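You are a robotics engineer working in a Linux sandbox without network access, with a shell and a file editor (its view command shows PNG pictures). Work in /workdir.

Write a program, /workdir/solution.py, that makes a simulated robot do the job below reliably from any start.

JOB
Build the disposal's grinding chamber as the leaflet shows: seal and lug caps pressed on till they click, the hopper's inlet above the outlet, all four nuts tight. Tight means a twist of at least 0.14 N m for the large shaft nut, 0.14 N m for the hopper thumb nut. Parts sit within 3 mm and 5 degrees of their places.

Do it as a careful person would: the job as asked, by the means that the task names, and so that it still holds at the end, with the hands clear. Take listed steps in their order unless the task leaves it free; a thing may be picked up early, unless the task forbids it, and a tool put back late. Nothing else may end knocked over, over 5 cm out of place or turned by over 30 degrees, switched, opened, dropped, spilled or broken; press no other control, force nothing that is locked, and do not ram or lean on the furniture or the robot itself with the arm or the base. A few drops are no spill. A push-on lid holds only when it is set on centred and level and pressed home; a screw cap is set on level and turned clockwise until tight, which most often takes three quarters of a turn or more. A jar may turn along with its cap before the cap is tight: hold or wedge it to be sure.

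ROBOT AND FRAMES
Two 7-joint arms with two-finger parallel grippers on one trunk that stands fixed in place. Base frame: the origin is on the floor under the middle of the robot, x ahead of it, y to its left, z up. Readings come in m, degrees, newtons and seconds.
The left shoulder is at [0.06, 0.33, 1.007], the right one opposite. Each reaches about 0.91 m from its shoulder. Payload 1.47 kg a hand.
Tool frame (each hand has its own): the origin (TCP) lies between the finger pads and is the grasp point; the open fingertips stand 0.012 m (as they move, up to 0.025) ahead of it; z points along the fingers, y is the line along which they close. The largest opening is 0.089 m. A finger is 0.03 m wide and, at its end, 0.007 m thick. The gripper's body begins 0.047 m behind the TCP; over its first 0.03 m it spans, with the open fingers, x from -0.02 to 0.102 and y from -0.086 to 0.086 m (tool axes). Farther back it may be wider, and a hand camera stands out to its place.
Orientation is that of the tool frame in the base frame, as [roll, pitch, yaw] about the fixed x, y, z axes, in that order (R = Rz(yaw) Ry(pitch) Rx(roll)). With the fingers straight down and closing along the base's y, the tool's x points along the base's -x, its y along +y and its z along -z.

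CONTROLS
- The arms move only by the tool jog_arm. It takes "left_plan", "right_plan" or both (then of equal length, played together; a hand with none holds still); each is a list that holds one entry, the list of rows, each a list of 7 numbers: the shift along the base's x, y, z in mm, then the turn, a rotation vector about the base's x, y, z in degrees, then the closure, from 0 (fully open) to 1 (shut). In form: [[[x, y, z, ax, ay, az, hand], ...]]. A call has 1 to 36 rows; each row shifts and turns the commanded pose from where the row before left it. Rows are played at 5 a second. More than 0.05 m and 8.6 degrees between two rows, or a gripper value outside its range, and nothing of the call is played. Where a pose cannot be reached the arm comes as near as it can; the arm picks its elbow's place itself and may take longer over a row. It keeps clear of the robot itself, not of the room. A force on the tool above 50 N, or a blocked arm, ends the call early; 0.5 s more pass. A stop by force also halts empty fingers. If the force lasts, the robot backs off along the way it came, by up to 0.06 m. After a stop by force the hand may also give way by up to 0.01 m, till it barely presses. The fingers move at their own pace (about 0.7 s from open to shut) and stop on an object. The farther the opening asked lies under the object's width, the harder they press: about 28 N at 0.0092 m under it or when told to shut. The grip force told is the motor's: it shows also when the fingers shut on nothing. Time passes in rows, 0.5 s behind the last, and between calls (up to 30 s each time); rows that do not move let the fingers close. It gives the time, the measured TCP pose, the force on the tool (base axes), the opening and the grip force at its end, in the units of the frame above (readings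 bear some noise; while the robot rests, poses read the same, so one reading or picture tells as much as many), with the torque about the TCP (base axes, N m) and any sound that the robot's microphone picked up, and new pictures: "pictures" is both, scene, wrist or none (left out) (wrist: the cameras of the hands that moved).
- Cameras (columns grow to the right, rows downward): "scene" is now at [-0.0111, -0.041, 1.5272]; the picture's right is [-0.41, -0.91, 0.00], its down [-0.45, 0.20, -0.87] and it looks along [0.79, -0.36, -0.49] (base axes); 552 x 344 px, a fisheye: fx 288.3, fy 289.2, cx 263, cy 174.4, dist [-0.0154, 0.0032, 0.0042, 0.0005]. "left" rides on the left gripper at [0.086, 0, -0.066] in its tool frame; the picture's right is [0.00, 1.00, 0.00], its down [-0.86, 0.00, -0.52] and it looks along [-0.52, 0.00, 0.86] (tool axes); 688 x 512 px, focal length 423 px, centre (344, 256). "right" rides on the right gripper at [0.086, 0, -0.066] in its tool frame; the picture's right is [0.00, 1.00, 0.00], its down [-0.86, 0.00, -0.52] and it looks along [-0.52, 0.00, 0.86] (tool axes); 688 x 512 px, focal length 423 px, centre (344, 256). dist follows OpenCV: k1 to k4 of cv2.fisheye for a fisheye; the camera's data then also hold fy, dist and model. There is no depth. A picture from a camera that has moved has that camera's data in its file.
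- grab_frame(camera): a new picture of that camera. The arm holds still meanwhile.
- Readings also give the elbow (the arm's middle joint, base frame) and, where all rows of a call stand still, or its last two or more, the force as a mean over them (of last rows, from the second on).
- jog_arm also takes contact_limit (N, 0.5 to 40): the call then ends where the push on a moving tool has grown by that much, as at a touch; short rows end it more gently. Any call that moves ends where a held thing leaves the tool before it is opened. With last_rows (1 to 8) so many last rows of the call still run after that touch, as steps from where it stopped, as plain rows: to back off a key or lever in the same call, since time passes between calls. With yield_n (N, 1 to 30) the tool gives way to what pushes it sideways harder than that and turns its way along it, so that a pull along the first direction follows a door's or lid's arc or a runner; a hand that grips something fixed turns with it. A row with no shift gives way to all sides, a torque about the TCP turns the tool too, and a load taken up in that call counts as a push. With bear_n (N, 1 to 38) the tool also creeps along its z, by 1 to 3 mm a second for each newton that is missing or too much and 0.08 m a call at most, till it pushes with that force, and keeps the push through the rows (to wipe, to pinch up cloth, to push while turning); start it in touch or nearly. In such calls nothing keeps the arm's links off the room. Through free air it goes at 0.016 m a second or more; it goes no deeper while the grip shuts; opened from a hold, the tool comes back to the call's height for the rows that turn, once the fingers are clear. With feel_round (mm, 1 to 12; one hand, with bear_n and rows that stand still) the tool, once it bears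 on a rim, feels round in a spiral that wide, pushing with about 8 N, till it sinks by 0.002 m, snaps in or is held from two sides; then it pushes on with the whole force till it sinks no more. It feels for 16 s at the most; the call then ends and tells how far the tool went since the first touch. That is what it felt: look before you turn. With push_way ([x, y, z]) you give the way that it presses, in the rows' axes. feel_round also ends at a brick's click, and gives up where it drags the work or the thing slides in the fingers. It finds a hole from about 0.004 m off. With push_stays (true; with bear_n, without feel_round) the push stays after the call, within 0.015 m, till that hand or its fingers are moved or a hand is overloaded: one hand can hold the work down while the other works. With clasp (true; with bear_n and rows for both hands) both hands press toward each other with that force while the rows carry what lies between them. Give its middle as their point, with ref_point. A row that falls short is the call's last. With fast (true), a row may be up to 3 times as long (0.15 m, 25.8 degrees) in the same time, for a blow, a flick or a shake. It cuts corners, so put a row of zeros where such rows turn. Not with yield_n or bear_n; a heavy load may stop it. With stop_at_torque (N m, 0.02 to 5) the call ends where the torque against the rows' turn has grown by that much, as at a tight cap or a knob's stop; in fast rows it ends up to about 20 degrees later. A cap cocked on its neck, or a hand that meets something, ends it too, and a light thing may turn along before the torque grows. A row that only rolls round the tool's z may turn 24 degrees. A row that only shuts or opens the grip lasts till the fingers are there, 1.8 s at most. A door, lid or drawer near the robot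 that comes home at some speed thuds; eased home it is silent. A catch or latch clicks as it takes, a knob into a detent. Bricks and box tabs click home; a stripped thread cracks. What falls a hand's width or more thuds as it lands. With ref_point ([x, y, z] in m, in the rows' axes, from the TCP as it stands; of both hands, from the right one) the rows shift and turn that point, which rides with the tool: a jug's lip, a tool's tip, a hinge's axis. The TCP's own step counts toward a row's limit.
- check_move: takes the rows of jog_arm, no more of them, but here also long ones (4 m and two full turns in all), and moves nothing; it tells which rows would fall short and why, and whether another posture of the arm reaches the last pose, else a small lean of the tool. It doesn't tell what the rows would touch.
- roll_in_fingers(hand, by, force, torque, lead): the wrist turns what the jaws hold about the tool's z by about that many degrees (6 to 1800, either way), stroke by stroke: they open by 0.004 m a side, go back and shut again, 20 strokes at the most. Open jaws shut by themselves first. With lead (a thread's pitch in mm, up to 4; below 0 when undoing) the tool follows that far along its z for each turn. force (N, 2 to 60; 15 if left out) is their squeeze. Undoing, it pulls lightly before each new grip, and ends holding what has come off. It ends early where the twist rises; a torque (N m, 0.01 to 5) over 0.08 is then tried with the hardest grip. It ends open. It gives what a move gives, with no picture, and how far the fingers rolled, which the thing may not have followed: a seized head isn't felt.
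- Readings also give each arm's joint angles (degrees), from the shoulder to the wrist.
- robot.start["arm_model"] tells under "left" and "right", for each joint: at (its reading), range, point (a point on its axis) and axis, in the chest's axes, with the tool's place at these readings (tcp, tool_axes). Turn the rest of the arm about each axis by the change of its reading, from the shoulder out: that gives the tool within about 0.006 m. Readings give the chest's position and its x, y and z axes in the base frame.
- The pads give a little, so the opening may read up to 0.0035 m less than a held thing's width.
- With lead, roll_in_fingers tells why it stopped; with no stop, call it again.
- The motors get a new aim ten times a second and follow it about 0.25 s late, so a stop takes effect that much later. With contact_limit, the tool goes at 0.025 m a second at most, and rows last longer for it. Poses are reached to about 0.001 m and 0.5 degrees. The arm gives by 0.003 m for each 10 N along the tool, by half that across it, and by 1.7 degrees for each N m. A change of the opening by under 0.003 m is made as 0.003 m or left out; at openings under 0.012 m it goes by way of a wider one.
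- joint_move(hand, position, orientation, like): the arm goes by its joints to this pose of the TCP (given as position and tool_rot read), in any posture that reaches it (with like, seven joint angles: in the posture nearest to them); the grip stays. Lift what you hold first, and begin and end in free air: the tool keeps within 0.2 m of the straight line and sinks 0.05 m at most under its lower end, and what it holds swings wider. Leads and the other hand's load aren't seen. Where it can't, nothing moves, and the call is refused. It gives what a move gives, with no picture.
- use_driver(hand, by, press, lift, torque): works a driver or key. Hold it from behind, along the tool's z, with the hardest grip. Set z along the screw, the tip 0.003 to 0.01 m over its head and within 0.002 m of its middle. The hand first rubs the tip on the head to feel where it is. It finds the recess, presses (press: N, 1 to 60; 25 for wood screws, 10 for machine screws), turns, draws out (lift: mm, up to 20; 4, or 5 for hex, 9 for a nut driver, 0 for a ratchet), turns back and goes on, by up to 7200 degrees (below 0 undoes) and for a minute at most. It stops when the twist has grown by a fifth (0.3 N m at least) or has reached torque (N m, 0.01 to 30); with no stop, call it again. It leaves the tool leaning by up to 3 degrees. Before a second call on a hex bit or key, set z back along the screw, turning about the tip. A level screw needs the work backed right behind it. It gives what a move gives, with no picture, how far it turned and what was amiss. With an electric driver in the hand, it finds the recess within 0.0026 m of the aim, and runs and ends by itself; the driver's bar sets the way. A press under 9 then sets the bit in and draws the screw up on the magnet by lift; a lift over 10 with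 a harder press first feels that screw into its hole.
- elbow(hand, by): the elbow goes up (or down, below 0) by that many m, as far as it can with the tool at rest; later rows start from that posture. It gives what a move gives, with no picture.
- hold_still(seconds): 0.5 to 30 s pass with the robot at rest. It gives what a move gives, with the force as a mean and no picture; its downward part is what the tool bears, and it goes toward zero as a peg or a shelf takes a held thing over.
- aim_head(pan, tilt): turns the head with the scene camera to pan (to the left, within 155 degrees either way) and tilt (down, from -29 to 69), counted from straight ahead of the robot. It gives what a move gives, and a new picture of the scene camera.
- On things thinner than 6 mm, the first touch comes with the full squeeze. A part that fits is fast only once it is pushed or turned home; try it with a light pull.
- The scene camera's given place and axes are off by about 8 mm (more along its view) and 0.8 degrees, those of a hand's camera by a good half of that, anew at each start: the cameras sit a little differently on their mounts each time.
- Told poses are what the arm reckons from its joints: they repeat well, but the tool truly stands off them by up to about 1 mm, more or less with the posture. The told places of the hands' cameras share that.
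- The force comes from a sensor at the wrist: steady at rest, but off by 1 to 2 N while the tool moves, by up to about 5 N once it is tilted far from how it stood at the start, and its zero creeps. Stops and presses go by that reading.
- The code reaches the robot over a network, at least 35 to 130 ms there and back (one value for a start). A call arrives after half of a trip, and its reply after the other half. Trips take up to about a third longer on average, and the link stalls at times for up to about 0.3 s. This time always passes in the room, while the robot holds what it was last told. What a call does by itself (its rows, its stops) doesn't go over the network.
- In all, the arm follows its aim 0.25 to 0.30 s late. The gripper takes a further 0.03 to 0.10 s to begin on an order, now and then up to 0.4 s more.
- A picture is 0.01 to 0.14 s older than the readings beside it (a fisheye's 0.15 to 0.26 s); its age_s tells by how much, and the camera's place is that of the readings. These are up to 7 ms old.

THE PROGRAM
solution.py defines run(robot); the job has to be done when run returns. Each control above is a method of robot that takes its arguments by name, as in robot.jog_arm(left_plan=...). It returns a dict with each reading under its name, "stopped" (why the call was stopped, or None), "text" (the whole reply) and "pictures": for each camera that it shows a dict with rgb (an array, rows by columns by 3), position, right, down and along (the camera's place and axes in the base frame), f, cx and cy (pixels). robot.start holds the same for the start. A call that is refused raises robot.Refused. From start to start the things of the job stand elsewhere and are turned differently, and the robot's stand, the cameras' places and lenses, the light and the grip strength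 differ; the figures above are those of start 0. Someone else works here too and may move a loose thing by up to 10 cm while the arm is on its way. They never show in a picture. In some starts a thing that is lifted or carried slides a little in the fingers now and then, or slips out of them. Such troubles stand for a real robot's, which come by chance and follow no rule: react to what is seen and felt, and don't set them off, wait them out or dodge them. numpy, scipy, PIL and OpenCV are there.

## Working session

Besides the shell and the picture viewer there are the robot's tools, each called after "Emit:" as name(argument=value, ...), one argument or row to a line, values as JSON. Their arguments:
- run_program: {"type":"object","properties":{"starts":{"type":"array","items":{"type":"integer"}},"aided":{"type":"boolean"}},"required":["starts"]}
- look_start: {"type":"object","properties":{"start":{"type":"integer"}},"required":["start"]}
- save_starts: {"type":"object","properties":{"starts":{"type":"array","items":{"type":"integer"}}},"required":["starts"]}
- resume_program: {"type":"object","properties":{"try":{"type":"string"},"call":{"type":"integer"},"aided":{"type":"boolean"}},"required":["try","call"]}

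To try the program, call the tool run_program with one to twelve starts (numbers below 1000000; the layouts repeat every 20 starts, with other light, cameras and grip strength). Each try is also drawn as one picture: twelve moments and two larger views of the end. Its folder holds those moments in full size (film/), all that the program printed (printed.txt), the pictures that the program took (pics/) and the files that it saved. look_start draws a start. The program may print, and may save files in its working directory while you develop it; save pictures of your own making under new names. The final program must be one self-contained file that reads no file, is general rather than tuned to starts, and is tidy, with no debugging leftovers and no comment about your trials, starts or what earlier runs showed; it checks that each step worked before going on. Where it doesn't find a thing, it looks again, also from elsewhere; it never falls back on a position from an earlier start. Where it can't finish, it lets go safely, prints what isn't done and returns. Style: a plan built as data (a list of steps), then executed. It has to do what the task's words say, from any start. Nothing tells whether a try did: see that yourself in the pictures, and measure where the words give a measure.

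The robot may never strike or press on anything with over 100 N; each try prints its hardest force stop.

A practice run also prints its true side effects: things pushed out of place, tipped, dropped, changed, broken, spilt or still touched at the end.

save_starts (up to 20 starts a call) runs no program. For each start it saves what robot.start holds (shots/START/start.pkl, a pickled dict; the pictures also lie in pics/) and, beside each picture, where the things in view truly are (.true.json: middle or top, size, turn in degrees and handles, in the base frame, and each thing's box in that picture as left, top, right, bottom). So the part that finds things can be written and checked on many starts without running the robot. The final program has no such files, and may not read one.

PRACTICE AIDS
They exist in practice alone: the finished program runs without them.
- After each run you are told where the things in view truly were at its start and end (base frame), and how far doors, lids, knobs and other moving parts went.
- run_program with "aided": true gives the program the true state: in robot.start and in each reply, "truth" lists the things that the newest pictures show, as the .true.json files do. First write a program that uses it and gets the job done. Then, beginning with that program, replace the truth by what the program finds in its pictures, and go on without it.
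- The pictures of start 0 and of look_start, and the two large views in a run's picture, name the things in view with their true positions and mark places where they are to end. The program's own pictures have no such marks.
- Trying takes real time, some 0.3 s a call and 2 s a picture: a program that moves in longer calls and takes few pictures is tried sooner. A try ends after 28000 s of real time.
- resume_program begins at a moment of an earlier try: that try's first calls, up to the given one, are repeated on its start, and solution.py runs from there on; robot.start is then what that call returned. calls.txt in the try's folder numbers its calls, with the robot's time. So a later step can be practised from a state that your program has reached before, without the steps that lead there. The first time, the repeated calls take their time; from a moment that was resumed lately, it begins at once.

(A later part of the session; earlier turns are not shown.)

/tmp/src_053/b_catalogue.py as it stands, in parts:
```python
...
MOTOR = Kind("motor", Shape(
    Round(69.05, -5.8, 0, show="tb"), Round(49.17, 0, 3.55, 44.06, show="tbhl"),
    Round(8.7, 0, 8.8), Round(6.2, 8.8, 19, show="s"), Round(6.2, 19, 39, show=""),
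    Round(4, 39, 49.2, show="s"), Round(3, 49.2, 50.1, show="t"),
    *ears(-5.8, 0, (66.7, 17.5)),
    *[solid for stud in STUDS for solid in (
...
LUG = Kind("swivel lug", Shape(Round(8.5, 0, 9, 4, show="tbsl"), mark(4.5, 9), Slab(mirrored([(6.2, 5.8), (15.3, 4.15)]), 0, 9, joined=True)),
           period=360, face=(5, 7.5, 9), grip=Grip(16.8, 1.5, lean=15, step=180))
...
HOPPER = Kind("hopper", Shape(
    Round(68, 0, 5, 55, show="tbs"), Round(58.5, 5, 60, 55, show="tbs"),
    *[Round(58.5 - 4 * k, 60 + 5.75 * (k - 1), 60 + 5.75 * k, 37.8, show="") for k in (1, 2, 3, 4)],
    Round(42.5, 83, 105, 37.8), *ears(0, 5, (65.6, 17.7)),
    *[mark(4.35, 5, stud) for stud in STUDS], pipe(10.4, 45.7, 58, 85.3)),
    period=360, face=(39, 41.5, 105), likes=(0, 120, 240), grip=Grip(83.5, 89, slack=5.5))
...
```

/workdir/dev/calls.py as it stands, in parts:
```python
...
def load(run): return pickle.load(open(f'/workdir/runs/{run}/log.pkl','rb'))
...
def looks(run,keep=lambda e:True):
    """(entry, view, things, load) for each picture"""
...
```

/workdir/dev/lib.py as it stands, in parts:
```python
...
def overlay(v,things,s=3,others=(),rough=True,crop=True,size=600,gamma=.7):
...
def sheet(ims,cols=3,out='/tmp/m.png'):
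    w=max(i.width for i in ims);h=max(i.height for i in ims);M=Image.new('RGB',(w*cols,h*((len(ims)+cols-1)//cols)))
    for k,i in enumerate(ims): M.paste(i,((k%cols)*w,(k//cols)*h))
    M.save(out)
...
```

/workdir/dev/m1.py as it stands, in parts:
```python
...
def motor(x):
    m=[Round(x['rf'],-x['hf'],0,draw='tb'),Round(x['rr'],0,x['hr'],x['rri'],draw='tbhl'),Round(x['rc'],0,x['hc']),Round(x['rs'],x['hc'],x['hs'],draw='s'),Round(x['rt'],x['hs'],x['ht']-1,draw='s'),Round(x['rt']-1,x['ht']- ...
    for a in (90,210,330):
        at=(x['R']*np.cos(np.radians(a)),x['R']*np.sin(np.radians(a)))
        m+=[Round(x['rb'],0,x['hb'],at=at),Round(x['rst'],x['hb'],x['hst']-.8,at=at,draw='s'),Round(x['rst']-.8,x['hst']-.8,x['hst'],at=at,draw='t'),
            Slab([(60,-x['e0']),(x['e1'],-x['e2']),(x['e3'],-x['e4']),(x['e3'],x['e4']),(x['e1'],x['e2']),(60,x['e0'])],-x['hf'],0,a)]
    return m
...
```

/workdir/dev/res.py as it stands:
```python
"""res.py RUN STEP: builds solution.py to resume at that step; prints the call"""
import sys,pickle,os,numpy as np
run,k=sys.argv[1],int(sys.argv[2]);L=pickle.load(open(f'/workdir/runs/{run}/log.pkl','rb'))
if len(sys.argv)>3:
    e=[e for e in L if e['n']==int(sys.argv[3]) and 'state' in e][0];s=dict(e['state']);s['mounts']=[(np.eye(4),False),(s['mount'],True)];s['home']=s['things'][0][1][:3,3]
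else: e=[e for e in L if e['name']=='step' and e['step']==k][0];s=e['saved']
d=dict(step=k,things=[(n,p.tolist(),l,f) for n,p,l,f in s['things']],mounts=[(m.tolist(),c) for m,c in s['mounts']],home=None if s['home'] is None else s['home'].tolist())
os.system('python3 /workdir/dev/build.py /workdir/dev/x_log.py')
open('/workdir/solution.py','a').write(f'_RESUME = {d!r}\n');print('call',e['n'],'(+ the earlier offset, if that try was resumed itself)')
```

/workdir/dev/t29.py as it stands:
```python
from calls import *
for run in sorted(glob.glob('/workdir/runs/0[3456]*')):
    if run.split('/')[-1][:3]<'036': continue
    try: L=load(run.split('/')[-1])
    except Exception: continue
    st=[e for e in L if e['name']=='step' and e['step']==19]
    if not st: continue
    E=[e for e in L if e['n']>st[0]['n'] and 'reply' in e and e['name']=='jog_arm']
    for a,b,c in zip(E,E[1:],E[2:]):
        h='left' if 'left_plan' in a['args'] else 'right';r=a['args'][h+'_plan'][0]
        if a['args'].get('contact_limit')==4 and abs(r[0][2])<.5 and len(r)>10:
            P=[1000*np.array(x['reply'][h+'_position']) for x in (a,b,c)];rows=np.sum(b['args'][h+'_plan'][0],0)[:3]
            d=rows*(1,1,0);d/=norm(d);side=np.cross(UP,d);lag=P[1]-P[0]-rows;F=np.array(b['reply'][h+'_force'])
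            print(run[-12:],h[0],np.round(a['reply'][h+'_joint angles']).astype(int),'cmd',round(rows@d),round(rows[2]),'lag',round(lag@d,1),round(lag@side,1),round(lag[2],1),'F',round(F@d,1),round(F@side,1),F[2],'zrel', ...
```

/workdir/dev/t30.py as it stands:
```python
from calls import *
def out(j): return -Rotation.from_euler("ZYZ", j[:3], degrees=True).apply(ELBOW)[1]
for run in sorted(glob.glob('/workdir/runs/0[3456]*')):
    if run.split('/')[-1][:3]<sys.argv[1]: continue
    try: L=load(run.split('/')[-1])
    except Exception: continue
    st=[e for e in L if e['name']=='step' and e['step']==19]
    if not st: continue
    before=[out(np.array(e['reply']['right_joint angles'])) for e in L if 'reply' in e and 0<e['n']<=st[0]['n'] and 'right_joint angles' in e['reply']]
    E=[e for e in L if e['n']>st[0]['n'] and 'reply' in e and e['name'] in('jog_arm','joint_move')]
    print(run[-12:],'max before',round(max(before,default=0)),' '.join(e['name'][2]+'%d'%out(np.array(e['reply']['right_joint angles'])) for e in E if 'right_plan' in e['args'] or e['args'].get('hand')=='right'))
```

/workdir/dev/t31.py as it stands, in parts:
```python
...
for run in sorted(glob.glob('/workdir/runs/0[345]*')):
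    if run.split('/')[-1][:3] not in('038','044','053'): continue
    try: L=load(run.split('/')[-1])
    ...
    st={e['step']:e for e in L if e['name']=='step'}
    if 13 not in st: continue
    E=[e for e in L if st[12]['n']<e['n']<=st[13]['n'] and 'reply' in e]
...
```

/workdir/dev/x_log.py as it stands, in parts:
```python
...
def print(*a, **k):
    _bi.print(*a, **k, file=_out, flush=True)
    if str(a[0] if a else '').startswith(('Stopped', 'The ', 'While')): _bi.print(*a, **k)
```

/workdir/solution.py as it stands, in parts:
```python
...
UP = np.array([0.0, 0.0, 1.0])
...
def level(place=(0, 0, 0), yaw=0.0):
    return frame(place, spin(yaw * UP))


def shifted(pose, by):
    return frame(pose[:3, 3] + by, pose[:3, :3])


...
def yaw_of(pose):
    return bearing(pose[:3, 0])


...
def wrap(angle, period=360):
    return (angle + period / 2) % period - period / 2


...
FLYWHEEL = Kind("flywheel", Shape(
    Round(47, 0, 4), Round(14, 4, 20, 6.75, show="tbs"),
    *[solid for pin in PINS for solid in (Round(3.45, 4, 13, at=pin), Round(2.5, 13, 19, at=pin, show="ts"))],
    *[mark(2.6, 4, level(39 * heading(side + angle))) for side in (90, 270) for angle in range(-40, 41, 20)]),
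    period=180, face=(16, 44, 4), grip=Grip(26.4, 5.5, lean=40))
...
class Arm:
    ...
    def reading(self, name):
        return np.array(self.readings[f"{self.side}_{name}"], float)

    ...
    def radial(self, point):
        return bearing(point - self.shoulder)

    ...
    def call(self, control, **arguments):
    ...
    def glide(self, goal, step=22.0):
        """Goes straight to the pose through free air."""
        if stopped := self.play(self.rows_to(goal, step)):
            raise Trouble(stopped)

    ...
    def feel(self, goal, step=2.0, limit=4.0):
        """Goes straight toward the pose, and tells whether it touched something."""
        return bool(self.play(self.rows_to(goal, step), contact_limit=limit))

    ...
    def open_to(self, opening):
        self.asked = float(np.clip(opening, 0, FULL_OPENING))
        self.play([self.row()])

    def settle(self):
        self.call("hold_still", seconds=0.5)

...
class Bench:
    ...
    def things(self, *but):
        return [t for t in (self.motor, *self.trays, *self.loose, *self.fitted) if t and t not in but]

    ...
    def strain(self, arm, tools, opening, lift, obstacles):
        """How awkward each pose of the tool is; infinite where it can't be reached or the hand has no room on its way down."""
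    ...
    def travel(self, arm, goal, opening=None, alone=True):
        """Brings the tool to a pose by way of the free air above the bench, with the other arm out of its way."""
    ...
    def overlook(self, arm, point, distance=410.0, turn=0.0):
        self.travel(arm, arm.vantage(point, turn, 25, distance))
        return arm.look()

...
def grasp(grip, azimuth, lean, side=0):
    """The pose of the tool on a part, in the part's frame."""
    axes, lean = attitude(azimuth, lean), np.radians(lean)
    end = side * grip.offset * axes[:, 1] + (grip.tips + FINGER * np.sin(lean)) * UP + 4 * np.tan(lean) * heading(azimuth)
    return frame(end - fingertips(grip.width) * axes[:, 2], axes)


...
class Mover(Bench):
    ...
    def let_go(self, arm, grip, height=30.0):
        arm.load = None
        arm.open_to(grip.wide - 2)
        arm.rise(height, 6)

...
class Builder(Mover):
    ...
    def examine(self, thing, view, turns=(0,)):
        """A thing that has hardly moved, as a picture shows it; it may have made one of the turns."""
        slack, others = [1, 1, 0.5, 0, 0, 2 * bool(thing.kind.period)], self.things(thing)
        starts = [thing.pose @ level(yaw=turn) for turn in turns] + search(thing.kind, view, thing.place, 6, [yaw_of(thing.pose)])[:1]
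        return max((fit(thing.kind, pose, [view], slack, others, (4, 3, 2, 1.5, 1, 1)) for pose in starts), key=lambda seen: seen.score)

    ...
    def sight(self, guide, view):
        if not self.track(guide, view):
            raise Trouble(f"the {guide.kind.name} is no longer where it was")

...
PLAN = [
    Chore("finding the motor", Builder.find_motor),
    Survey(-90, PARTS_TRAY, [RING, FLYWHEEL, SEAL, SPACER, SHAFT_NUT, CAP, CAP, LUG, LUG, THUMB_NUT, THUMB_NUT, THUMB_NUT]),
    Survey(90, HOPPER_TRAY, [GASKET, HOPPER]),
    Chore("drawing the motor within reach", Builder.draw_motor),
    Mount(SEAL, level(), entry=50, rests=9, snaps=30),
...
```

```bash
cd /workdir/dev; sed -i "s/not in('038','044','053')/not in sys.argv[1:]/; s/if 13 not in st: continue/if 12 not in st: continue\n    st.setdefault(13,dict(n=9999,saved=[e for e in L if 'state' in e][-1]['state']))/" t31.py; python3 t31.py 055 | cut -c6-; for r in /workdir/runs/055_*; do echo $(basename $r) $(grep -c '  askew' $r/out.txt) $(grep '  askew' $r/out.txt | tail -1); done
```

```text
220 lug 0 tool-pin tan -0.3 rad -0.3 lug-pin tan -0.3 rad -0.7 | ask -1.5 wheel -0.9 lug 0.5 other -0.8 z 909.6 F 27.0
220 lug 0 tool-pin tan -1.2 rad -0.1 lug-pin tan -0.7 rad -0.3 | ask -1.8 wheel -3.4 lug -2.9 other -3.1 z 910.5 F 26.8
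220 cap 1 tool-pin tan -0.0 rad -0.2 lug-pin tan 0.4 rad 0.5 | ask 4.2 wheel 3.5 lug 3.9 other 3.6 z 919.7 F 26.5
220 lug 0 tool-pin tan 0.1 rad 0.5 lug-pin tan -0.3 rad 0.5 | ask -2.2 wheel 0.1 lug -1.1 other -0.0 z 910.0 F 26.9
220 lug 0 tool-pin tan -0.2 rad -0.6 lug-pin tan -0.4 rad -0.2 | ask -1.6 wheel -0.7 lug -1.7 other -0.7 z 910.4 F 27.3
223 lug 0 tool-pin tan -0.4 rad 0.0 lug-pin tan -0.5 rad 0.3 | ask -4.1 wheel 0.0 lug -3.0 other 0.2 z 910.8 F 27.7
223 lug 0 tool-pin tan -1.0 rad 1.0 lug-pin tan -0.5 rad 0.3 | ask -2.4 wheel -1.9 lug -5.4 other -1.8 z 911.1 F 27.6
229 lug 0 tool-pin tan -0.1 rad -0.2 lug-pin tan -0.2 rad 0.0 | ask -2.3 wheel -0.7 lug -1.4 other -0.7 z 911.0 F 27.7
229 cap 1 tool-pin tan -0.3 rad -0.1 lug-pin tan -0.1 rad -0.3 | ask 2.7 wheel 3.0 lug 3.4 other 5.8 z 919.9 F 27.8
229 lug 0 tool-pin tan 0.1 rad 0.2 lug-pin tan -0.4 rad 0.1 | ask -5.0 wheel -0.2 lug -6.8 other -0.0 z 910.6 F 27.5
230 lug 1 tool-pin tan -0.3 rad -0.1 lug-pin tan -0.0 rad -0.5 | ask 1.7 wheel 0.0 lug 2.3 other 4.7 z 910.2 F 27.7
230 lug 0 tool-pin tan 0.1 rad 1.1 lug-pin tan -0.4 rad 0.3 | ask -1.6 wheel 0.0 lug -0.2 other 4.3 z 909.5 F 27.5
230 lug 0 tool-pin tan -0.1 rad 0.2 lug-pin tan -0.4 rad 0.1 | ask -1.5 wheel -0.1 lug -8.3 other -0.8 z 910.8 F 28.0
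230 lug 0 tool-pin tan -0.1 rad 0.0 lug-pin tan -0.5 rad -0.2 | ask 3.5 wheel -0.4 lug 9.5 other -4.0 z 911.5 F 28.0
230 lug 0 tool-pin tan -0.3 rad -1.1 lug-pin tan -0.2 rad 0.1 | ask -2.3 wheel -0.0 lug -5.2 other 4.4 z 911.0 F 27.8
230 lug 1 tool-pin tan 0.2 rad -0.9 lug-pin tan -0.0 rad -0.5 | ask -2.0 wheel 0.2 lug -5.5 other 0.6 z 910.6 F 27.7
230 lug 1 tool-pin tan -0.1 rad -0.6 lug-pin tan 0.3 rad -0.3 | ask 1.3 wheel 0.2 lug -1.8 other 0.2 z 911.1 F 27.5
230 lug 1 tool-pin tan 0.1 rad -0.1 lug-pin tan 0.2 rad -0.2 | ask 2.5 wheel 0.6 lug 1.6 other 0.6 z 911.5 F 27.8
230 lug 1 tool-pin tan -0.2 rad 0.1 lug-pin tan 0.0 rad 0.2 | ask 1.5 wheel 0.1 lug 4.8 other -1.1 z 910.8 F 27.9
230 lug 1 tool-pin tan 0.2 rad -0.8 lug-pin tan 0.3 rad 0.2 | ask -1.4 wheel 2.4 lug -2.7 other 6.5 z 911.8 F 28.0
230 cap 0 tool-pin tan -1.0 rad 0.7 lug-pin tan -0.5 rad 0.2 | ask -2.5 wheel -4.8 lug -5.3 other -7.0 z 919.8 F 28.0
230 cap 1 tool-pin tan -0.2 rad -0.2 lug-pin tan -0.0 rad 0.1 | ask 2.3 wheel 2.7 lug 4.3 other -1.2 z 920.7 F 27.8
230 lug 1 tool-pin tan 0.8 rad 0.3 lug-pin tan -0.0 rad -0.0 | ask 1.8 wheel 1.5 lug 2.1 other 5.9 z 909.7 F 27.7
230 lug 0 tool-pin tan -0.0 rad -0.2 lug-pin tan -0.4 rad 0.2 | ask -2.9 wheel -0.1 lug -2.1 other 3.7 z 909.5 F 28.3
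230 lug 0 tool-pin tan -1.2 rad 0.4 lug-pin tan -0.4 rad 0.3 | ask -1.6 wheel -3.8 lug -4.3 other -7.5 z 909.7 F 28.2
230 lug 1 tool-pin tan -0.1 rad 0.2 lug-pin tan 0.5 rad -0.2 | ask 2.8 wheel 0.0 lug 8.0 other -4.0 z 911.4 F 27.8
230 lug 0 tool-pin tan 0.2 rad 0.0 lug-pin tan 0.4 rad 0.2 | ask 3.4 wheel 0.0 lug 8.3 other -1.6 z 910.6 F 28.0
230 lug 0 tool-pin tan -0.2 rad -0.3 lug-pin tan 0.0 rad 0.1 | ask -1.6 wheel -0.2 lug -9.2 other -4.0 z 910.2 F 27.9
230 lug 0 tool-pin tan -1.0 rad 0.3 lug-pin tan -0.6 rad -0.0 | ask 3.9 wheel -4.1 lug 8.7 other 2.0 z 910.2 F 28.0
230 cap 1 tool-pin tan -0.0 rad -0.2 lug-pin tan 0.1 rad -0.3 | ask 6.3 wheel 6.2 lug 6.0 other 8.3 z 921.2 F 27.5
230 lug 0 tool-pin tan 0.3 rad -0.0 lug-pin tan 0.3 rad 0.6 | ask -6.3 wheel 0.0 lug -11.3 other 0.1 z 910.5 F 27.4
230 lug 1 tool-pin tan -0.1 rad -0.1 lug-pin tan 0.1 rad -0.3 | ask -3.4 wheel 0.6 lug -2.0 other 4.8 z 911.6 F 27.7
230 lug 0 tool-pin tan -0.2 rad 0.4 lug-pin tan -0.0 rad -0.0 | ask -2.4 wheel 0.0 lug 0.0 other 0.0 z 909.9 F 28.1
235 lug 0 tool-pin tan 0.5 rad -0.4 lug-pin tan 0.2 rad -0.1 | ask 1.3 wheel 0.1 lug 0.7 other 0.1 z 911.4 F 28.0
235 lug 1 tool-pin tan 0.9 rad -0.6 lug-pin tan 0.5 rad 0.2 | ask 1.4 wheel 1.5 lug 1.7 other -0.7 z 910.5 F 28.2
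235 lug 0 tool-pin tan 0.1 rad -0.1 lug-pin tan -0.2 rad -0.0 | ask 1.4 wheel -0.0 lug 2.3 other -0.1 z 910.7 F 27.8
237 lug 0 tool-pin tan 0.1 rad -0.9 lug-pin tan 0.1 rad -0.1 | ask -4.3 wheel -0.0 lug -2.4 other -2.0 z 911.5 F 28.5
237 lug 0 tool-pin tan 0.1 rad 0.7 lug-pin tan -0.1 rad -0.1 | ask -2.9 wheel 0.0 lug -4.6 other 1.3 z 912.8 F 27.6
055_start220 6 askew [-1.2 0.9 -1. ]
055_start222 1 askew [-0.2 0.8 -0.6]
055_start223 3 askew [-1.8 -1.4 -1. ]
055_start224 1 askew [-0.7 -0.6 -0.8]
055_start229 4 askew [0.2 1.5 1.9]
055_start230 24 askew [ 0.5 2.6 -0.4]
055_start231 1 askew [0.7 1.4 0.7]
055_start232 1 askew [1.2 0.7 0.8]
055_start233 1 askew [1.9 1. 0.3]
055_start234 0
055_start235 4 askew [-0.7 0. -0.8]
055_start237 3 askew [ 0.5 0.2 -1.1]
```

```bash
cd /workdir/dev; cat > t32.py <<'E'
from calls import *
X=looks('055_start220',lambda e:e['n']>535)
ims=[]
for e,v,T,ld in X[:7]:
    print(e['n'],e['state']['where'][-3:]);h=[t for t in T if t.kind is HOPPER]
    if e['state']['where'][-2] in('aim',) or 'relocate' in e['state']['where']: ims.append(overlay(v,h,s=2,size=500))
X=looks('055_start234',lambda e:311<e['n']<322)
ims=ims[-3:]+[overlay(v,[t for t in T if t.kind in(LUG,MOTOR)],s=2,size=500,crop=False) for e,v,T,ld in X]
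sheet(ims,3)
E
python3 t32.py
```

```text
541 ['put_on', 'fetch', 'pick']
544 ['put_on', 'fetch', 'pick']
555 ['recover', 'relocate', 'overlook']
563 ['retrieve', 'relocate', 'overlook']
567 ['mount', 'put_on', 'fetch']
571 ['fetch', 'pick', 'aim']
578 ['recover', 'relocate', 'overlook']
```

View /tmp/m.png

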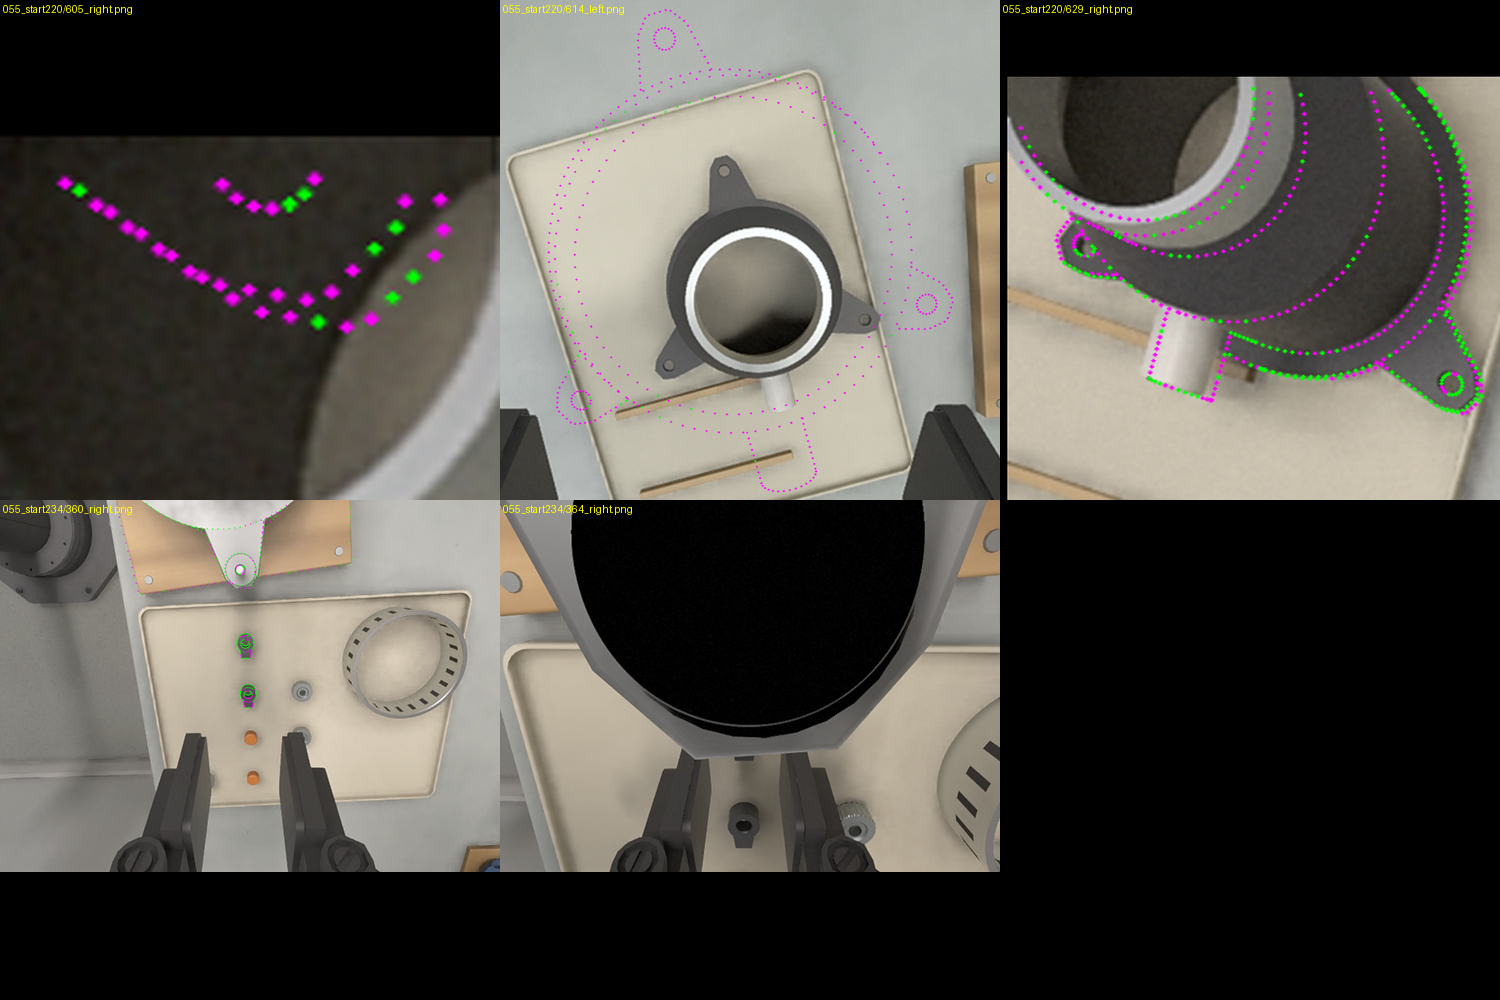

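```bash
cd /workdir/dev; cat > t33.py <<'E'
from calls import *
X=looks('055_start230',lambda e:'true_up' in e['state']['where'])
ims=[]
for (e,v,T,ld),(e2,_,T2,_) in list(zip(X,X[1:]))[:6]:
    for l in [t for t in T2 if t.kind is LUG]:
        im=overlay(v,[l],s=8,size=250,others=[t for t in T2 if t.kind is not LUG]);ims.append(im)
sheet(ims[::2]+ims[1::2],6)
E
python3 t33.py
```

```text
(no output)
```

View /tmp/m.png

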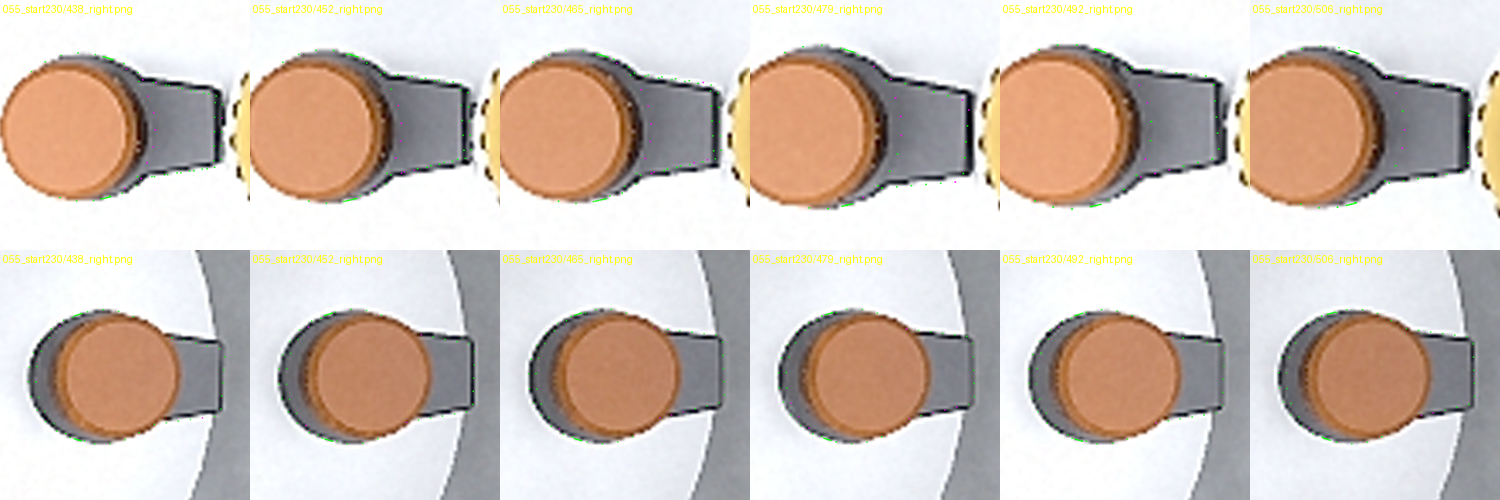

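```bash
cd /workdir/dev; cat > x_tw.py <<'E'
def _measure(b, arm):
    (wheel,), lugs = ([t for t in b.fitted if t.kind is kind] for kind in (FLYWHEEL, LUG))
    view = b.overlook(arm, wheel.place, 200, wrap(yaw_of(b.motor.pose) + 90 - arm.radial(wheel.place), 180))
    b.sight(b.motor, view); b.sight(wheel, view)
    for lug in lugs: lug.pose = b.examine(lug, view, range(-12, 13, 6)).pose
    return np.array([wrap(yaw_of(t.pose) - yaw_of(b.motor.pose), t.kind.period) for t in (wheel, *lugs)])
def _tw(b, arm, part, angle, under, wait):
    grip = part.kind.grip
    tools = [level(part.place, yaw_of(part.pose)) @ grasp(grip, azimuth, 0) for azimuth in (0, 180)]
    tool = tools[b.strain(arm, tools, grip.wide, 30, b.things()).argmin()]
    b.travel(arm, shifted(tool, 35 * UP), grip.wide)
    arm.feel(tool, 3)
    arm.open_to(grip.width + 3.2 - under); arm.open_to(grip.width - under); arm.settle()
    got = arm.opening, float(arm.reading("finger_force"))
    arm.glide(level(part.place, angle) @ level(-part.place) @ arm.pose, 1)
    if wait: arm.call("hold_still", seconds=wait)
    arm.open_to(grip.width + 3.2 - under)
    b.let_go(arm, grip)
    return got
def _exp(b):
    arm = b.main; lugs = [t for t in b.fitted if t.kind is LUG]; a = _measure(b, arm)
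    for under, wait in _VARIANTS:
        _bi.print('under', under, 'wait', wait)
        for i in range(6):
            k = i % 2; ask = -a[1 + k] if abs(a[1 + k]) > 2 else -3 * np.sign(a[1 + k])
            got = _tw(b, arm, lugs[k], ask, under, wait); n = _measure(b, arm); d = n - a; a = n
            _bi.print('  %d w%.1f F%.0f ask %.1f lug %.1f other %.1f wheel %.1f' % (k, *got, ask, d[1 + k], d[2 - k], d[0]))
    raise SystemError('end')
PLAN[12].do = _exp
_VARIANTS = [(1.0, 0), (0.3, 0), (1.0, 1.5)]
E
python3 res.py 055_start230 12; cat x_tw.py >> ../solution.py; python3 calls.py 055_start237 835 854 | cut -c1-220; sed -i 's/0\[3456\]/0[56]/' t30.py; python3 t30.py 055; python3 t29.py | grep 055_
```

```text
call 390 (+ the earlier offset, if that try was resumed itself)
835 1738 jog_a r 4 [-23.2 -19.    0.    0.    0.    0. ]  -> [ 557.4 -131.9  807.1] az28 w0.0 F [ 0.2  0.  -0.2] M0.01 
836 1739 jog_a r 4 [-20.2 -15.8  -0.2   0.3  -0.6   0.7]  -> [ 536.7 -148.4  806.9] az29 w0.0 F [ 0.5 -0.4 -0.1] M0.08 
837 1742 jog_a r 11 [  0.5   0.7 237.6   0.2  -0.1   0.3]  -> [ 536.9 -147.3 1044.1] az30 w0.0 F [ 0.4 -0.2 -0.2] M0.04 
838 1745 joint r    -> [ 609.2  -77.8 1095.9] az25 w0.0 F [ 0.2 -0.2 -0.2] M0.02 
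841 1779 joint r    -> [ 543.9 -145.2 1045.2] az21 w0.0 F [ 0.1 -0.6 -0.4] M0.08 
842 1779 jog_a r 1 [0. 0. 0. 0. 0. 0.]  -> [ 544.1 -145.  1045. ] az21 w0.0 F [ 0.2 -0.6 -0.5] M0.09 
843 1782 jog_a r 11 [   0.1   -0.5 -240.4    0.    -0.2   -0. ]  -> [ 544.5 -145.6  804.3] az21 w0.0 F [ 0.7 -0.1 -0.6] M0.06 
844 1786 jog_a r 18 [52.2 46.5  0.3 -0.1  0.3 -0.1] {'contact_limit': 4.0} -> [ 586.  -107.5  804.5] az21 w0.0 F [-0.6 -0.4 -0.2] M0.07 stopped in row 16 (right hand): the force on the tool changed by as much as was aske
845 1788 jog_a r 5 [31.7 28.   4.5  0.   0.   0. ] {'contact_limit': 36} -> [612.8 -87.6 805.4] az21 w0.0 F [-12.3 -11.1  -0.6] M-0.04 
846 1790 jog_a r 4 [-22.5 -19.9   0.    0.    0.    0. ]  -> [596.  -99.8 809.4] az22 w0.0 F [ 0.4 -0.3 -0.5] M0.07 
847 1791 jog_a r 5 [-26.8 -23.6  -4.8   0.   -0.   -0. ]  -> [ 569.  -123.1  803.8] az22 w0.0 F [ 0.3 -0.1 -0.5] M0.04 
848 1794 jog_a r 11 [  0.2  -0.3 241.4   0.   -0.   -0. ]  -> [ 568.8 -124.3 1044.6] az22 w0.0 F [ 0.3 -0.3 -0.1] M0.06 
849 1796 joint r    -> [ 641.1  -52.8 1095.5] az25 w0.0 F [0.5 0.1 0. ] M0.01 
852 1828 joint l    -> [ 299.7  409.7 1070.7] az-0 w88.8 F [ 0.5 -1.6 -1.2] M0.00 
853 1830 joint r    -> [ 397.6    8.5 1082. ] az60 w0.0 F [0.4 0.  0.3] M0.01 
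854 1832 joint r    -> [ 300.2 -340.  1071. ] az0 w0.0 F [0.3 0.3 0.1] M0.00 
055_start222 max before 191 g105 i152 g152 g39 g52 g62 g62 g55 g131 i79 i97 i47
055_start223 max before 191 g137 i97 i158 g158 g-119 g-106 g-94 g-99 g-104 g127 i120 i97 i47
055_start224 max before 187 g27 i160 g160 g151 g155 g151 g152 g151 g148 i130 i97 i48
055_start229 max before 198 g138 i97 i142 g141 g212 g211 g194 g198 g206 g145 i102 i96 i47
055_start231 max before 193 g115 i162 g162 g115 g118 g117 g117 g118 g140 i98 i97 i47
055_start232 max before 176 g77 i164 g164 g149 g153 g152 g152 g150 g152 i119 i97 i48
055_start233 max before 203 g63 i171 g171 g92 g90 g91 g93 g94 g173 i140 i151 g151 g87 g99 g109 g107 g101 g147 i80 i97 i48
055_start235 max before 238 g75 i170 g170 g105 g105 g106 g108 g107 g174 i148 i155 g155 g99 g109 g116 g111 g108 g150 i119 i98 i48
055_start237 max before 196 g36 i164 g166 g153 g131 g117 g122 g132 g191 i148 i155 g155 g153 g127 g120 g125 g135 g187 g188 g191 i143 i155 g155 g154 g125 g115 g119 g130 g192 i134 i164 g164 g147 g125 g111 g120 g132 g156 i96 i97 i48
055_start222 r [ 24  41  14 147  10 -71  -8] cmd 104 4 lag -9.0 2.7 -3.4 F -16.0 2.0 -1.4 zrel 5.3 
055_start223 r [-107  -51  133  149   -2  -65   40] cmd 78 4 lag -6.8 0.3 -3.0 F -15.6 1.3 0.4 zrel 4.8 
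055_start224 r [ -4  46  32 144   7 -69 -24] cmd 54 4 lag -8.8 1.9 -4.0 F -13.7 0.9 -1.5 zrel 4.5 
055_start229 r [-20  51  43 149   6 -72 -35] cmd 120 4 lag -8.9 1.9 -3.0 F -18.7 -1.7 1.0 zrel 4.6 
055_start231 r [  3  45  31 145   8 -70 -23] cmd 72 4 lag -8.4 2.0 -3.3 F -15.9 0.7 1.0 zrel 4.7 
055_start232 r [ -3  45  29 143   6 -68 -22] cmd 57 4 lag -8.7 2.3 -3.8 F -15.9 -1.4 2.1 zrel 4.8 
055_start233 r [  28   18    5  139 -164   41  171] cmd 106 4 lag -91.3 0.4 -5.1 F 0.7 2.0 -1.0 zrel -0.4 stopped in row 4
055_start233 r [ 13  49  16 139  -2 -74 -13] cmd 85 4 lag -9.9 2.1 -3.6 F -20.3 0.2 -0.3 zrel 5.0 
055_start235 r [  23   18    6  140 -165   41  171] cmd 68 4 lag -53.6 1.5 -4.5 F -0.0 -0.8 -0.8 zrel 0.8 stopped in row 4
055_start235 r [ 11  48  16 139   0 -74 -13] cmd 45 4 lag -8.8 2.1 -3.8 F -14.9 -0.4 -2.4 zrel 4.4 
055_start237 r [  22   16   -2  142  170   41 -176] cmd 98 4 lag -69.9 -1.5 -4.7 F -0.1 -0.2 0.1 zrel 1.0 stopped in row 6
055_start237 r [  19   20    1  135  167   38 -174] cmd 63 4 lag -61.7 0.8 -3.8 F -0.9 0.1 0.0 zrel 0.3 stopped in row 3
055_start237 r [  20   20    0  134  167   38 -174] cmd 62 4 lag -49.4 -1.1 -4.4 F 0.2 -0.4 -0.3 zrel 0.6 stopped in row 4
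055_start237 r [  7  50  18 135   3 -72 -14] cmd 42 4 lag -9.0 -2.8 -3.6 F -16.6 -0.2 -0.6 zrel 4.9 
```

Emit:
resume_program(
  try="055_start230",
  call=390,
)

```text
start 230: the program ran to its end; ended at 1147 s after 287 calls; force stops 0; side effects: none; picture: runs/056_start230/film.png
truly, at the start (base frame, m): compact disposal motor middle [0.688, -0.076, 0.825], turned -96.0 degrees; shaft spacer middle [0.564, -0.309, 0.749], turned -92.0 degrees; flywheel middle [0.779, -0.408, 0.754], turned -92.0 degrees; swivel lug middle [0.624, -0.258, 0.748], turned -92.0 degrees; swivel lug middle [0.622, -0.314, 0.748], turned -92.0 degrees; grind ring middle [0.779, -0.286, 0.762], turned -92.0 degrees; body gasket middle [0.62, 0.23, 0.756], turned -85.0 degrees; hopper middle [0.777, 0.19, 0.796], turned -85.0 degrees; shaft seal middle [0.566, -0.253, 0.748], turned -92.0 degrees; large shaft nut middle [0.562, -0.365, 0.75], turned -92.0 degrees; lug cap middle [0.62, -0.367, 0.749], turned -92.0 degrees; lug cap middle [0.618, -0.423, 0.749], turned -92.0 degrees; hopper thumb nut middle [0.56, -0.421, 0.75], turned -92.0 degrees; hopper thumb nut middle [0.68, -0.313, 0.75], turned -92.0 degrees; hopper thumb nut middle [0.678, -0.369, 0.75], turned -92.0 degrees; flywheel tray middle [0.681, -0.341, 0.745], turned -92.0 degrees
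truly, at the end (base frame, m): compact disposal motor middle [0.62, -0.099, 0.825], turned -99.0 degrees; shaft spacer middle [0.619, -0.099, 0.875], turned -9.0 degrees; flywheel middle [0.619, -0.099, 0.89], turned -104.0 degrees; swivel lug middle [0.626, -0.072, 0.889], turned -96.0 degrees; swivel lug middle [0.611, -0.132, 0.889], turned -101.0 degrees; grind ring middle [0.779, -0.286, 0.762], turned -92.0 degrees; body gasket middle [0.62, 0.23, 0.756], turned -85.0 degrees; hopper middle [0.777, 0.19, 0.796], turned -85.0 degrees; shaft seal middle [0.619, -0.099, 0.866], turned -88.0 degrees; large shaft nut middle [0.619, -0.099, 0.907], turned 14.0 degrees; lug cap middle [0.626, -0.069, 0.899], turned 15.0 degrees; hopper thumb nut middle [0.68, -0.313, 0.75], turned -92.0 degrees; hopper thumb nut middle [0.678, -0.369, 0.75], turned -92.0 degrees
under 1.0 wait 0
  0 w16.8 F3 ask -3.0 lug -4.8 other -0.5 wheel -1.1
  1 w16.8 F3 ask 3.0 lug 5.6 other -4.6 wheel -0.0
  0 w16.8 F18 ask 6.4 lug 5.3 other 1.7 wheel -0.9
  1 w16.8 F18 ask -4.3 lug -6.9 other -0.1 wheel -0.0
  0 w16.8 F18 ask 3.0 lug 2.4 other -0.5 wheel -0.4
  1 w16.8 F18 ask 3.1 lug 3.9 other 2.3 wheel 1.7
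under 0.3 wait 0
  0 w16.8 F1 ask -3.5 lug -0.6 other -2.7 wheel -1.4
  1 w16.8 F1 ask 3.0 lug 3.7 other 1.5 wheel 0.8
  0 w16.8 F3 ask -4.4 lug -3.4 other -3.2 wheel -2.3
  1 w16.8 F1 ask 3.0 lug 4.2 other 1.1 wheel 1.2
  0 w16.8 F2 ask -2.0 lug -1.1 other -0.9 wheel 0.0
  1 w16.8 F1 ask -3.0 lug -2.3 other -0.5 wheel -0.0
under 1.0 wait 1.5
  0 w16.8 F18 ask -3.0 lug -5.1 other -1.0 wheel -0.2
  1 w16.8 F18 ask 3.0 lug 3.7 other 0.5 wheel -0.0
  0 w16.8 F18 ask 4.2 lug 4.0 other -2.3 wheel -1.9
  1 w16.8 F18 ask 3.0 lug 3.9 other -0.0 wheel 0.0
  0 w16.8 F18 ask 3.0 lug 5.0 other -0.8 wheel -0.1
  1 w16.8 F18 ask -3.0 lug -2.4 other -1.1 wheel -0.0
Stopped while truing up the flywheel and its lugs: end.
```

```bash
cd /workdir/dev; python3 - <<'E'
from calls import *
L=load('055_start237');print(L[0]['reply']['arm_model']['right']['range'])
for run in ('055_start237','055_start233','055_start229'):
  L=load(run);n0=[e['n'] for e in L if e['name']=='step' and e['step']==19][0]
  for e in L:
    if e['n']>n0 and 'reply' in e and e['name'] in('jog_arm','joint_move') and ('right_plan' in e['args'] or e['args'].get('hand')=='right') and e['n']<n0+22: print(e['n'],e['name'][:5],np.round(1000*np.array(e['reply']['right_position'])).astype(int),np.round(e['reply']['right_joint angles']).astype(int),np.round(e['args'].get('like',[])).astype(int),(e['reply']['stopped'] or '')[:80],[l for l in e['reply']['text'].splitlines() if 'leant' in l or 'heard' in l])
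  print()
E
```

```text
[[-175.0, 175.0], [-116.0, 118.0], [-175.0, 175.0], [-3.0, 181.0], [-175.0, 175.0], [-95.0, 178.0], [-175.0, 175.0]]
804 jog_a [ 636  -24 1046] [ 38  48 -28  36  22  99 -63] []  []
805 joint [ 494 -172 1045] [   6  -28   19  147  121    8 -115] [   6  -28   20  147  119    8 -113]  []
806 jog_a [ 494 -172 1045] [   7  -28   19  147  120    8 -114] []  []
807 jog_a [ 494 -172  807] [  17    9    0  153  167   45 -175] []  []
808 jog_a [ 539 -137  807] [  22   16   -2  142  170   41 -176] [] stopped in row 16 (right hand): the force on the tool changed by as much as was  []
809 jog_a [ 562 -121  807] [  25   19   -4  136  172   38 -175] [] stopped in row 6 (right hand): the force on the tool changed by as much as was a []
810 jog_a [ 539 -139  808] [  29   16   -8  142  170   40 -173] []  []
811 jog_a [ 517 -154  806] [  28   13   -9  147  169   43 -174] []  []
812 jog_a [ 517 -156 1045] [  26  -19    0  137  142    2 -142] []  []
813 joint [ 593  -89 1096] [ 21   1   3 103   0  50   0] [ 28   1  -4 103   0  50   0]  ['the right forearm leant on something, up to 10 N']
816 joint [ 526 -156 1045] [   2  -20   22  141  120   10 -117] [   4  -20   20  140  121   10 -118]  []
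817 jog_a [ 527 -156 1045] [   2  -20   22  140  120   10 -116] []  []
818 jog_a [ 526 -156  806] [  11   14    5  146  164   43 -175] []  []
819 jog_a [ 569 -120  806] [  19   20    1  135  167   38 -174] [] stopped in row 16 (right hand): the force on the tool changed by as much as was  []
820 jog_a [ 570 -119  807] [  23   20   -3  134  168   37 -173] [] stopped in row 3 (right hand): the force on the tool passed its limit at 50 N (t []
821 jog_a [ 547 -138  807] [  26   17   -7  140  166   40 -171] []  []
822 jog_a [ 527 -154  806] [  25   14   -8  145  164   43 -171] []  []
823 jog_a [ 530 -141 1034] [  32  -15   -6  134  140    3 -143] [] stopped in row 11 (right hand): the arm was blocked (forearm on something outsid ['the right forearm leant on something, up to 60 N']

823 jog_a [ 659  -79 1045] [ 33  44 -25  43  17  95  -1] []  []
824 joint [ 464  -75 1044] [  12  -23   15  140 -132    1  139] [   7  -23   20  138 -138   -1  146]  []
825 jog_a [ 464  -75 1044] [  12  -23   15  140 -132    1  139] []  []
826 jog_a [464 -75 806] [  30   11    6  150 -161   45  172] []  []
827 jog_a [517 -63 807] [  28   18    5  139 -164   41  171] [] stopped in row 16 (right hand): the force on the tool changed by as much as was  []
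828 jog_a [531 -60 806] [  26   19    6  136 -165   38  170] [] stopped in row 4 (right hand): the force on the tool changed by as much as was a []
829 jog_a [502 -66 806] [  27   16    7  142 -163   41  170] []  []
830 jog_a [478 -72 807] [  28   13    8  147 -161   43  171] []  []
831 jog_a [ 479  -72 1045] [  14  -20   12  138 -132    2  137] []  []
832 joint [ 578  -60 1095] [ 27   2   1 103   0  50   0] [ 31   2  -4 103   0  50   0]  []
835 joint [ 485  -71 1044] [  9 -14  20 159  -6 -36   8] [  9 -14  20 159  -7 -36   9]  []
836 jog_a [ 485  -70 1044] [  9 -13  20 159  -6 -36   8] []  []
837 jog_a [485 -70 802] [ 14  49  18 148   1 -83 -14] []  []
838 jog_a [539 -61 803] [ 13  49  16 139  -2 -74 -13] [] stopped in row 16 (right hand): the force on the tool changed by as much as was  []
839 jog_a [612 -45 804] [ 11  51  15 126  -6 -62 -12] []  []
840 jog_a [593 -51 808] [ 12  49  15 130  -4 -66 -12] []  []
841 jog_a [558 -56 802] [ 13  49  16 136  -3 -71 -13] []  []
842 jog_a [ 558  -57 1043] [  5   0  21 145  -8 -35   5] []  []
843 joint [ 658  -43 1094] [ 51  20 -32  82  14  56  -8] [ 53  21 -35  82  16  56  -9]  []

877 jog_a [ 590 -215 1044] [ 35  14 -26  88   6  79 100] []  []
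878 joint [ 399    8 1082] [10  0 35 98  0 82 73] [ 0  0 45 98  0 82 73]  []
879 joint [ 481 -160 1044] [-15 -29  22 161 -48 -27  46] [-13 -28  20 161 -47 -26  45]  []
880 jog_a [ 481 -160 1044] [-16 -29  22 161 -48 -27  46] []  []
881 jog_a [ 482 -159  806] [-20  52  43 157   5 -82 -34] []  []
882 jog_a [ 534 -150  807] [-20  51  43 149   6 -72 -35] [] stopped in row 16 (right hand): the force on the tool changed by as much as was  []
883 jog_a [ 643 -127  808] [-15  53  41 128   8 -55 -36] []  []
884 jog_a [ 622 -132  812] [-16  52  41 133   8 -59 -35] []  []
885 jog_a [ 590 -139  806] [-18  52  42 139   6 -64 -36] []  []
886 jog_a [ 590 -138 1044] [-48  -8  59 143 -29 -26  28] []  []
887 joint [ 688 -122 1096] [ 44  20 -32  82  14  56  -8] [ 46  20 -35  83  15  56  -9]  []
891 joint [ 398    9 1083] [  7   0  38  98   0  82 -15] [  0   0  45  98   0  82 -15]  []
892 joint [ 299 -340 1070] [-34 -51  18 138  14  92 -21] [-36 -52  20 138  16  92 -23]  []
```

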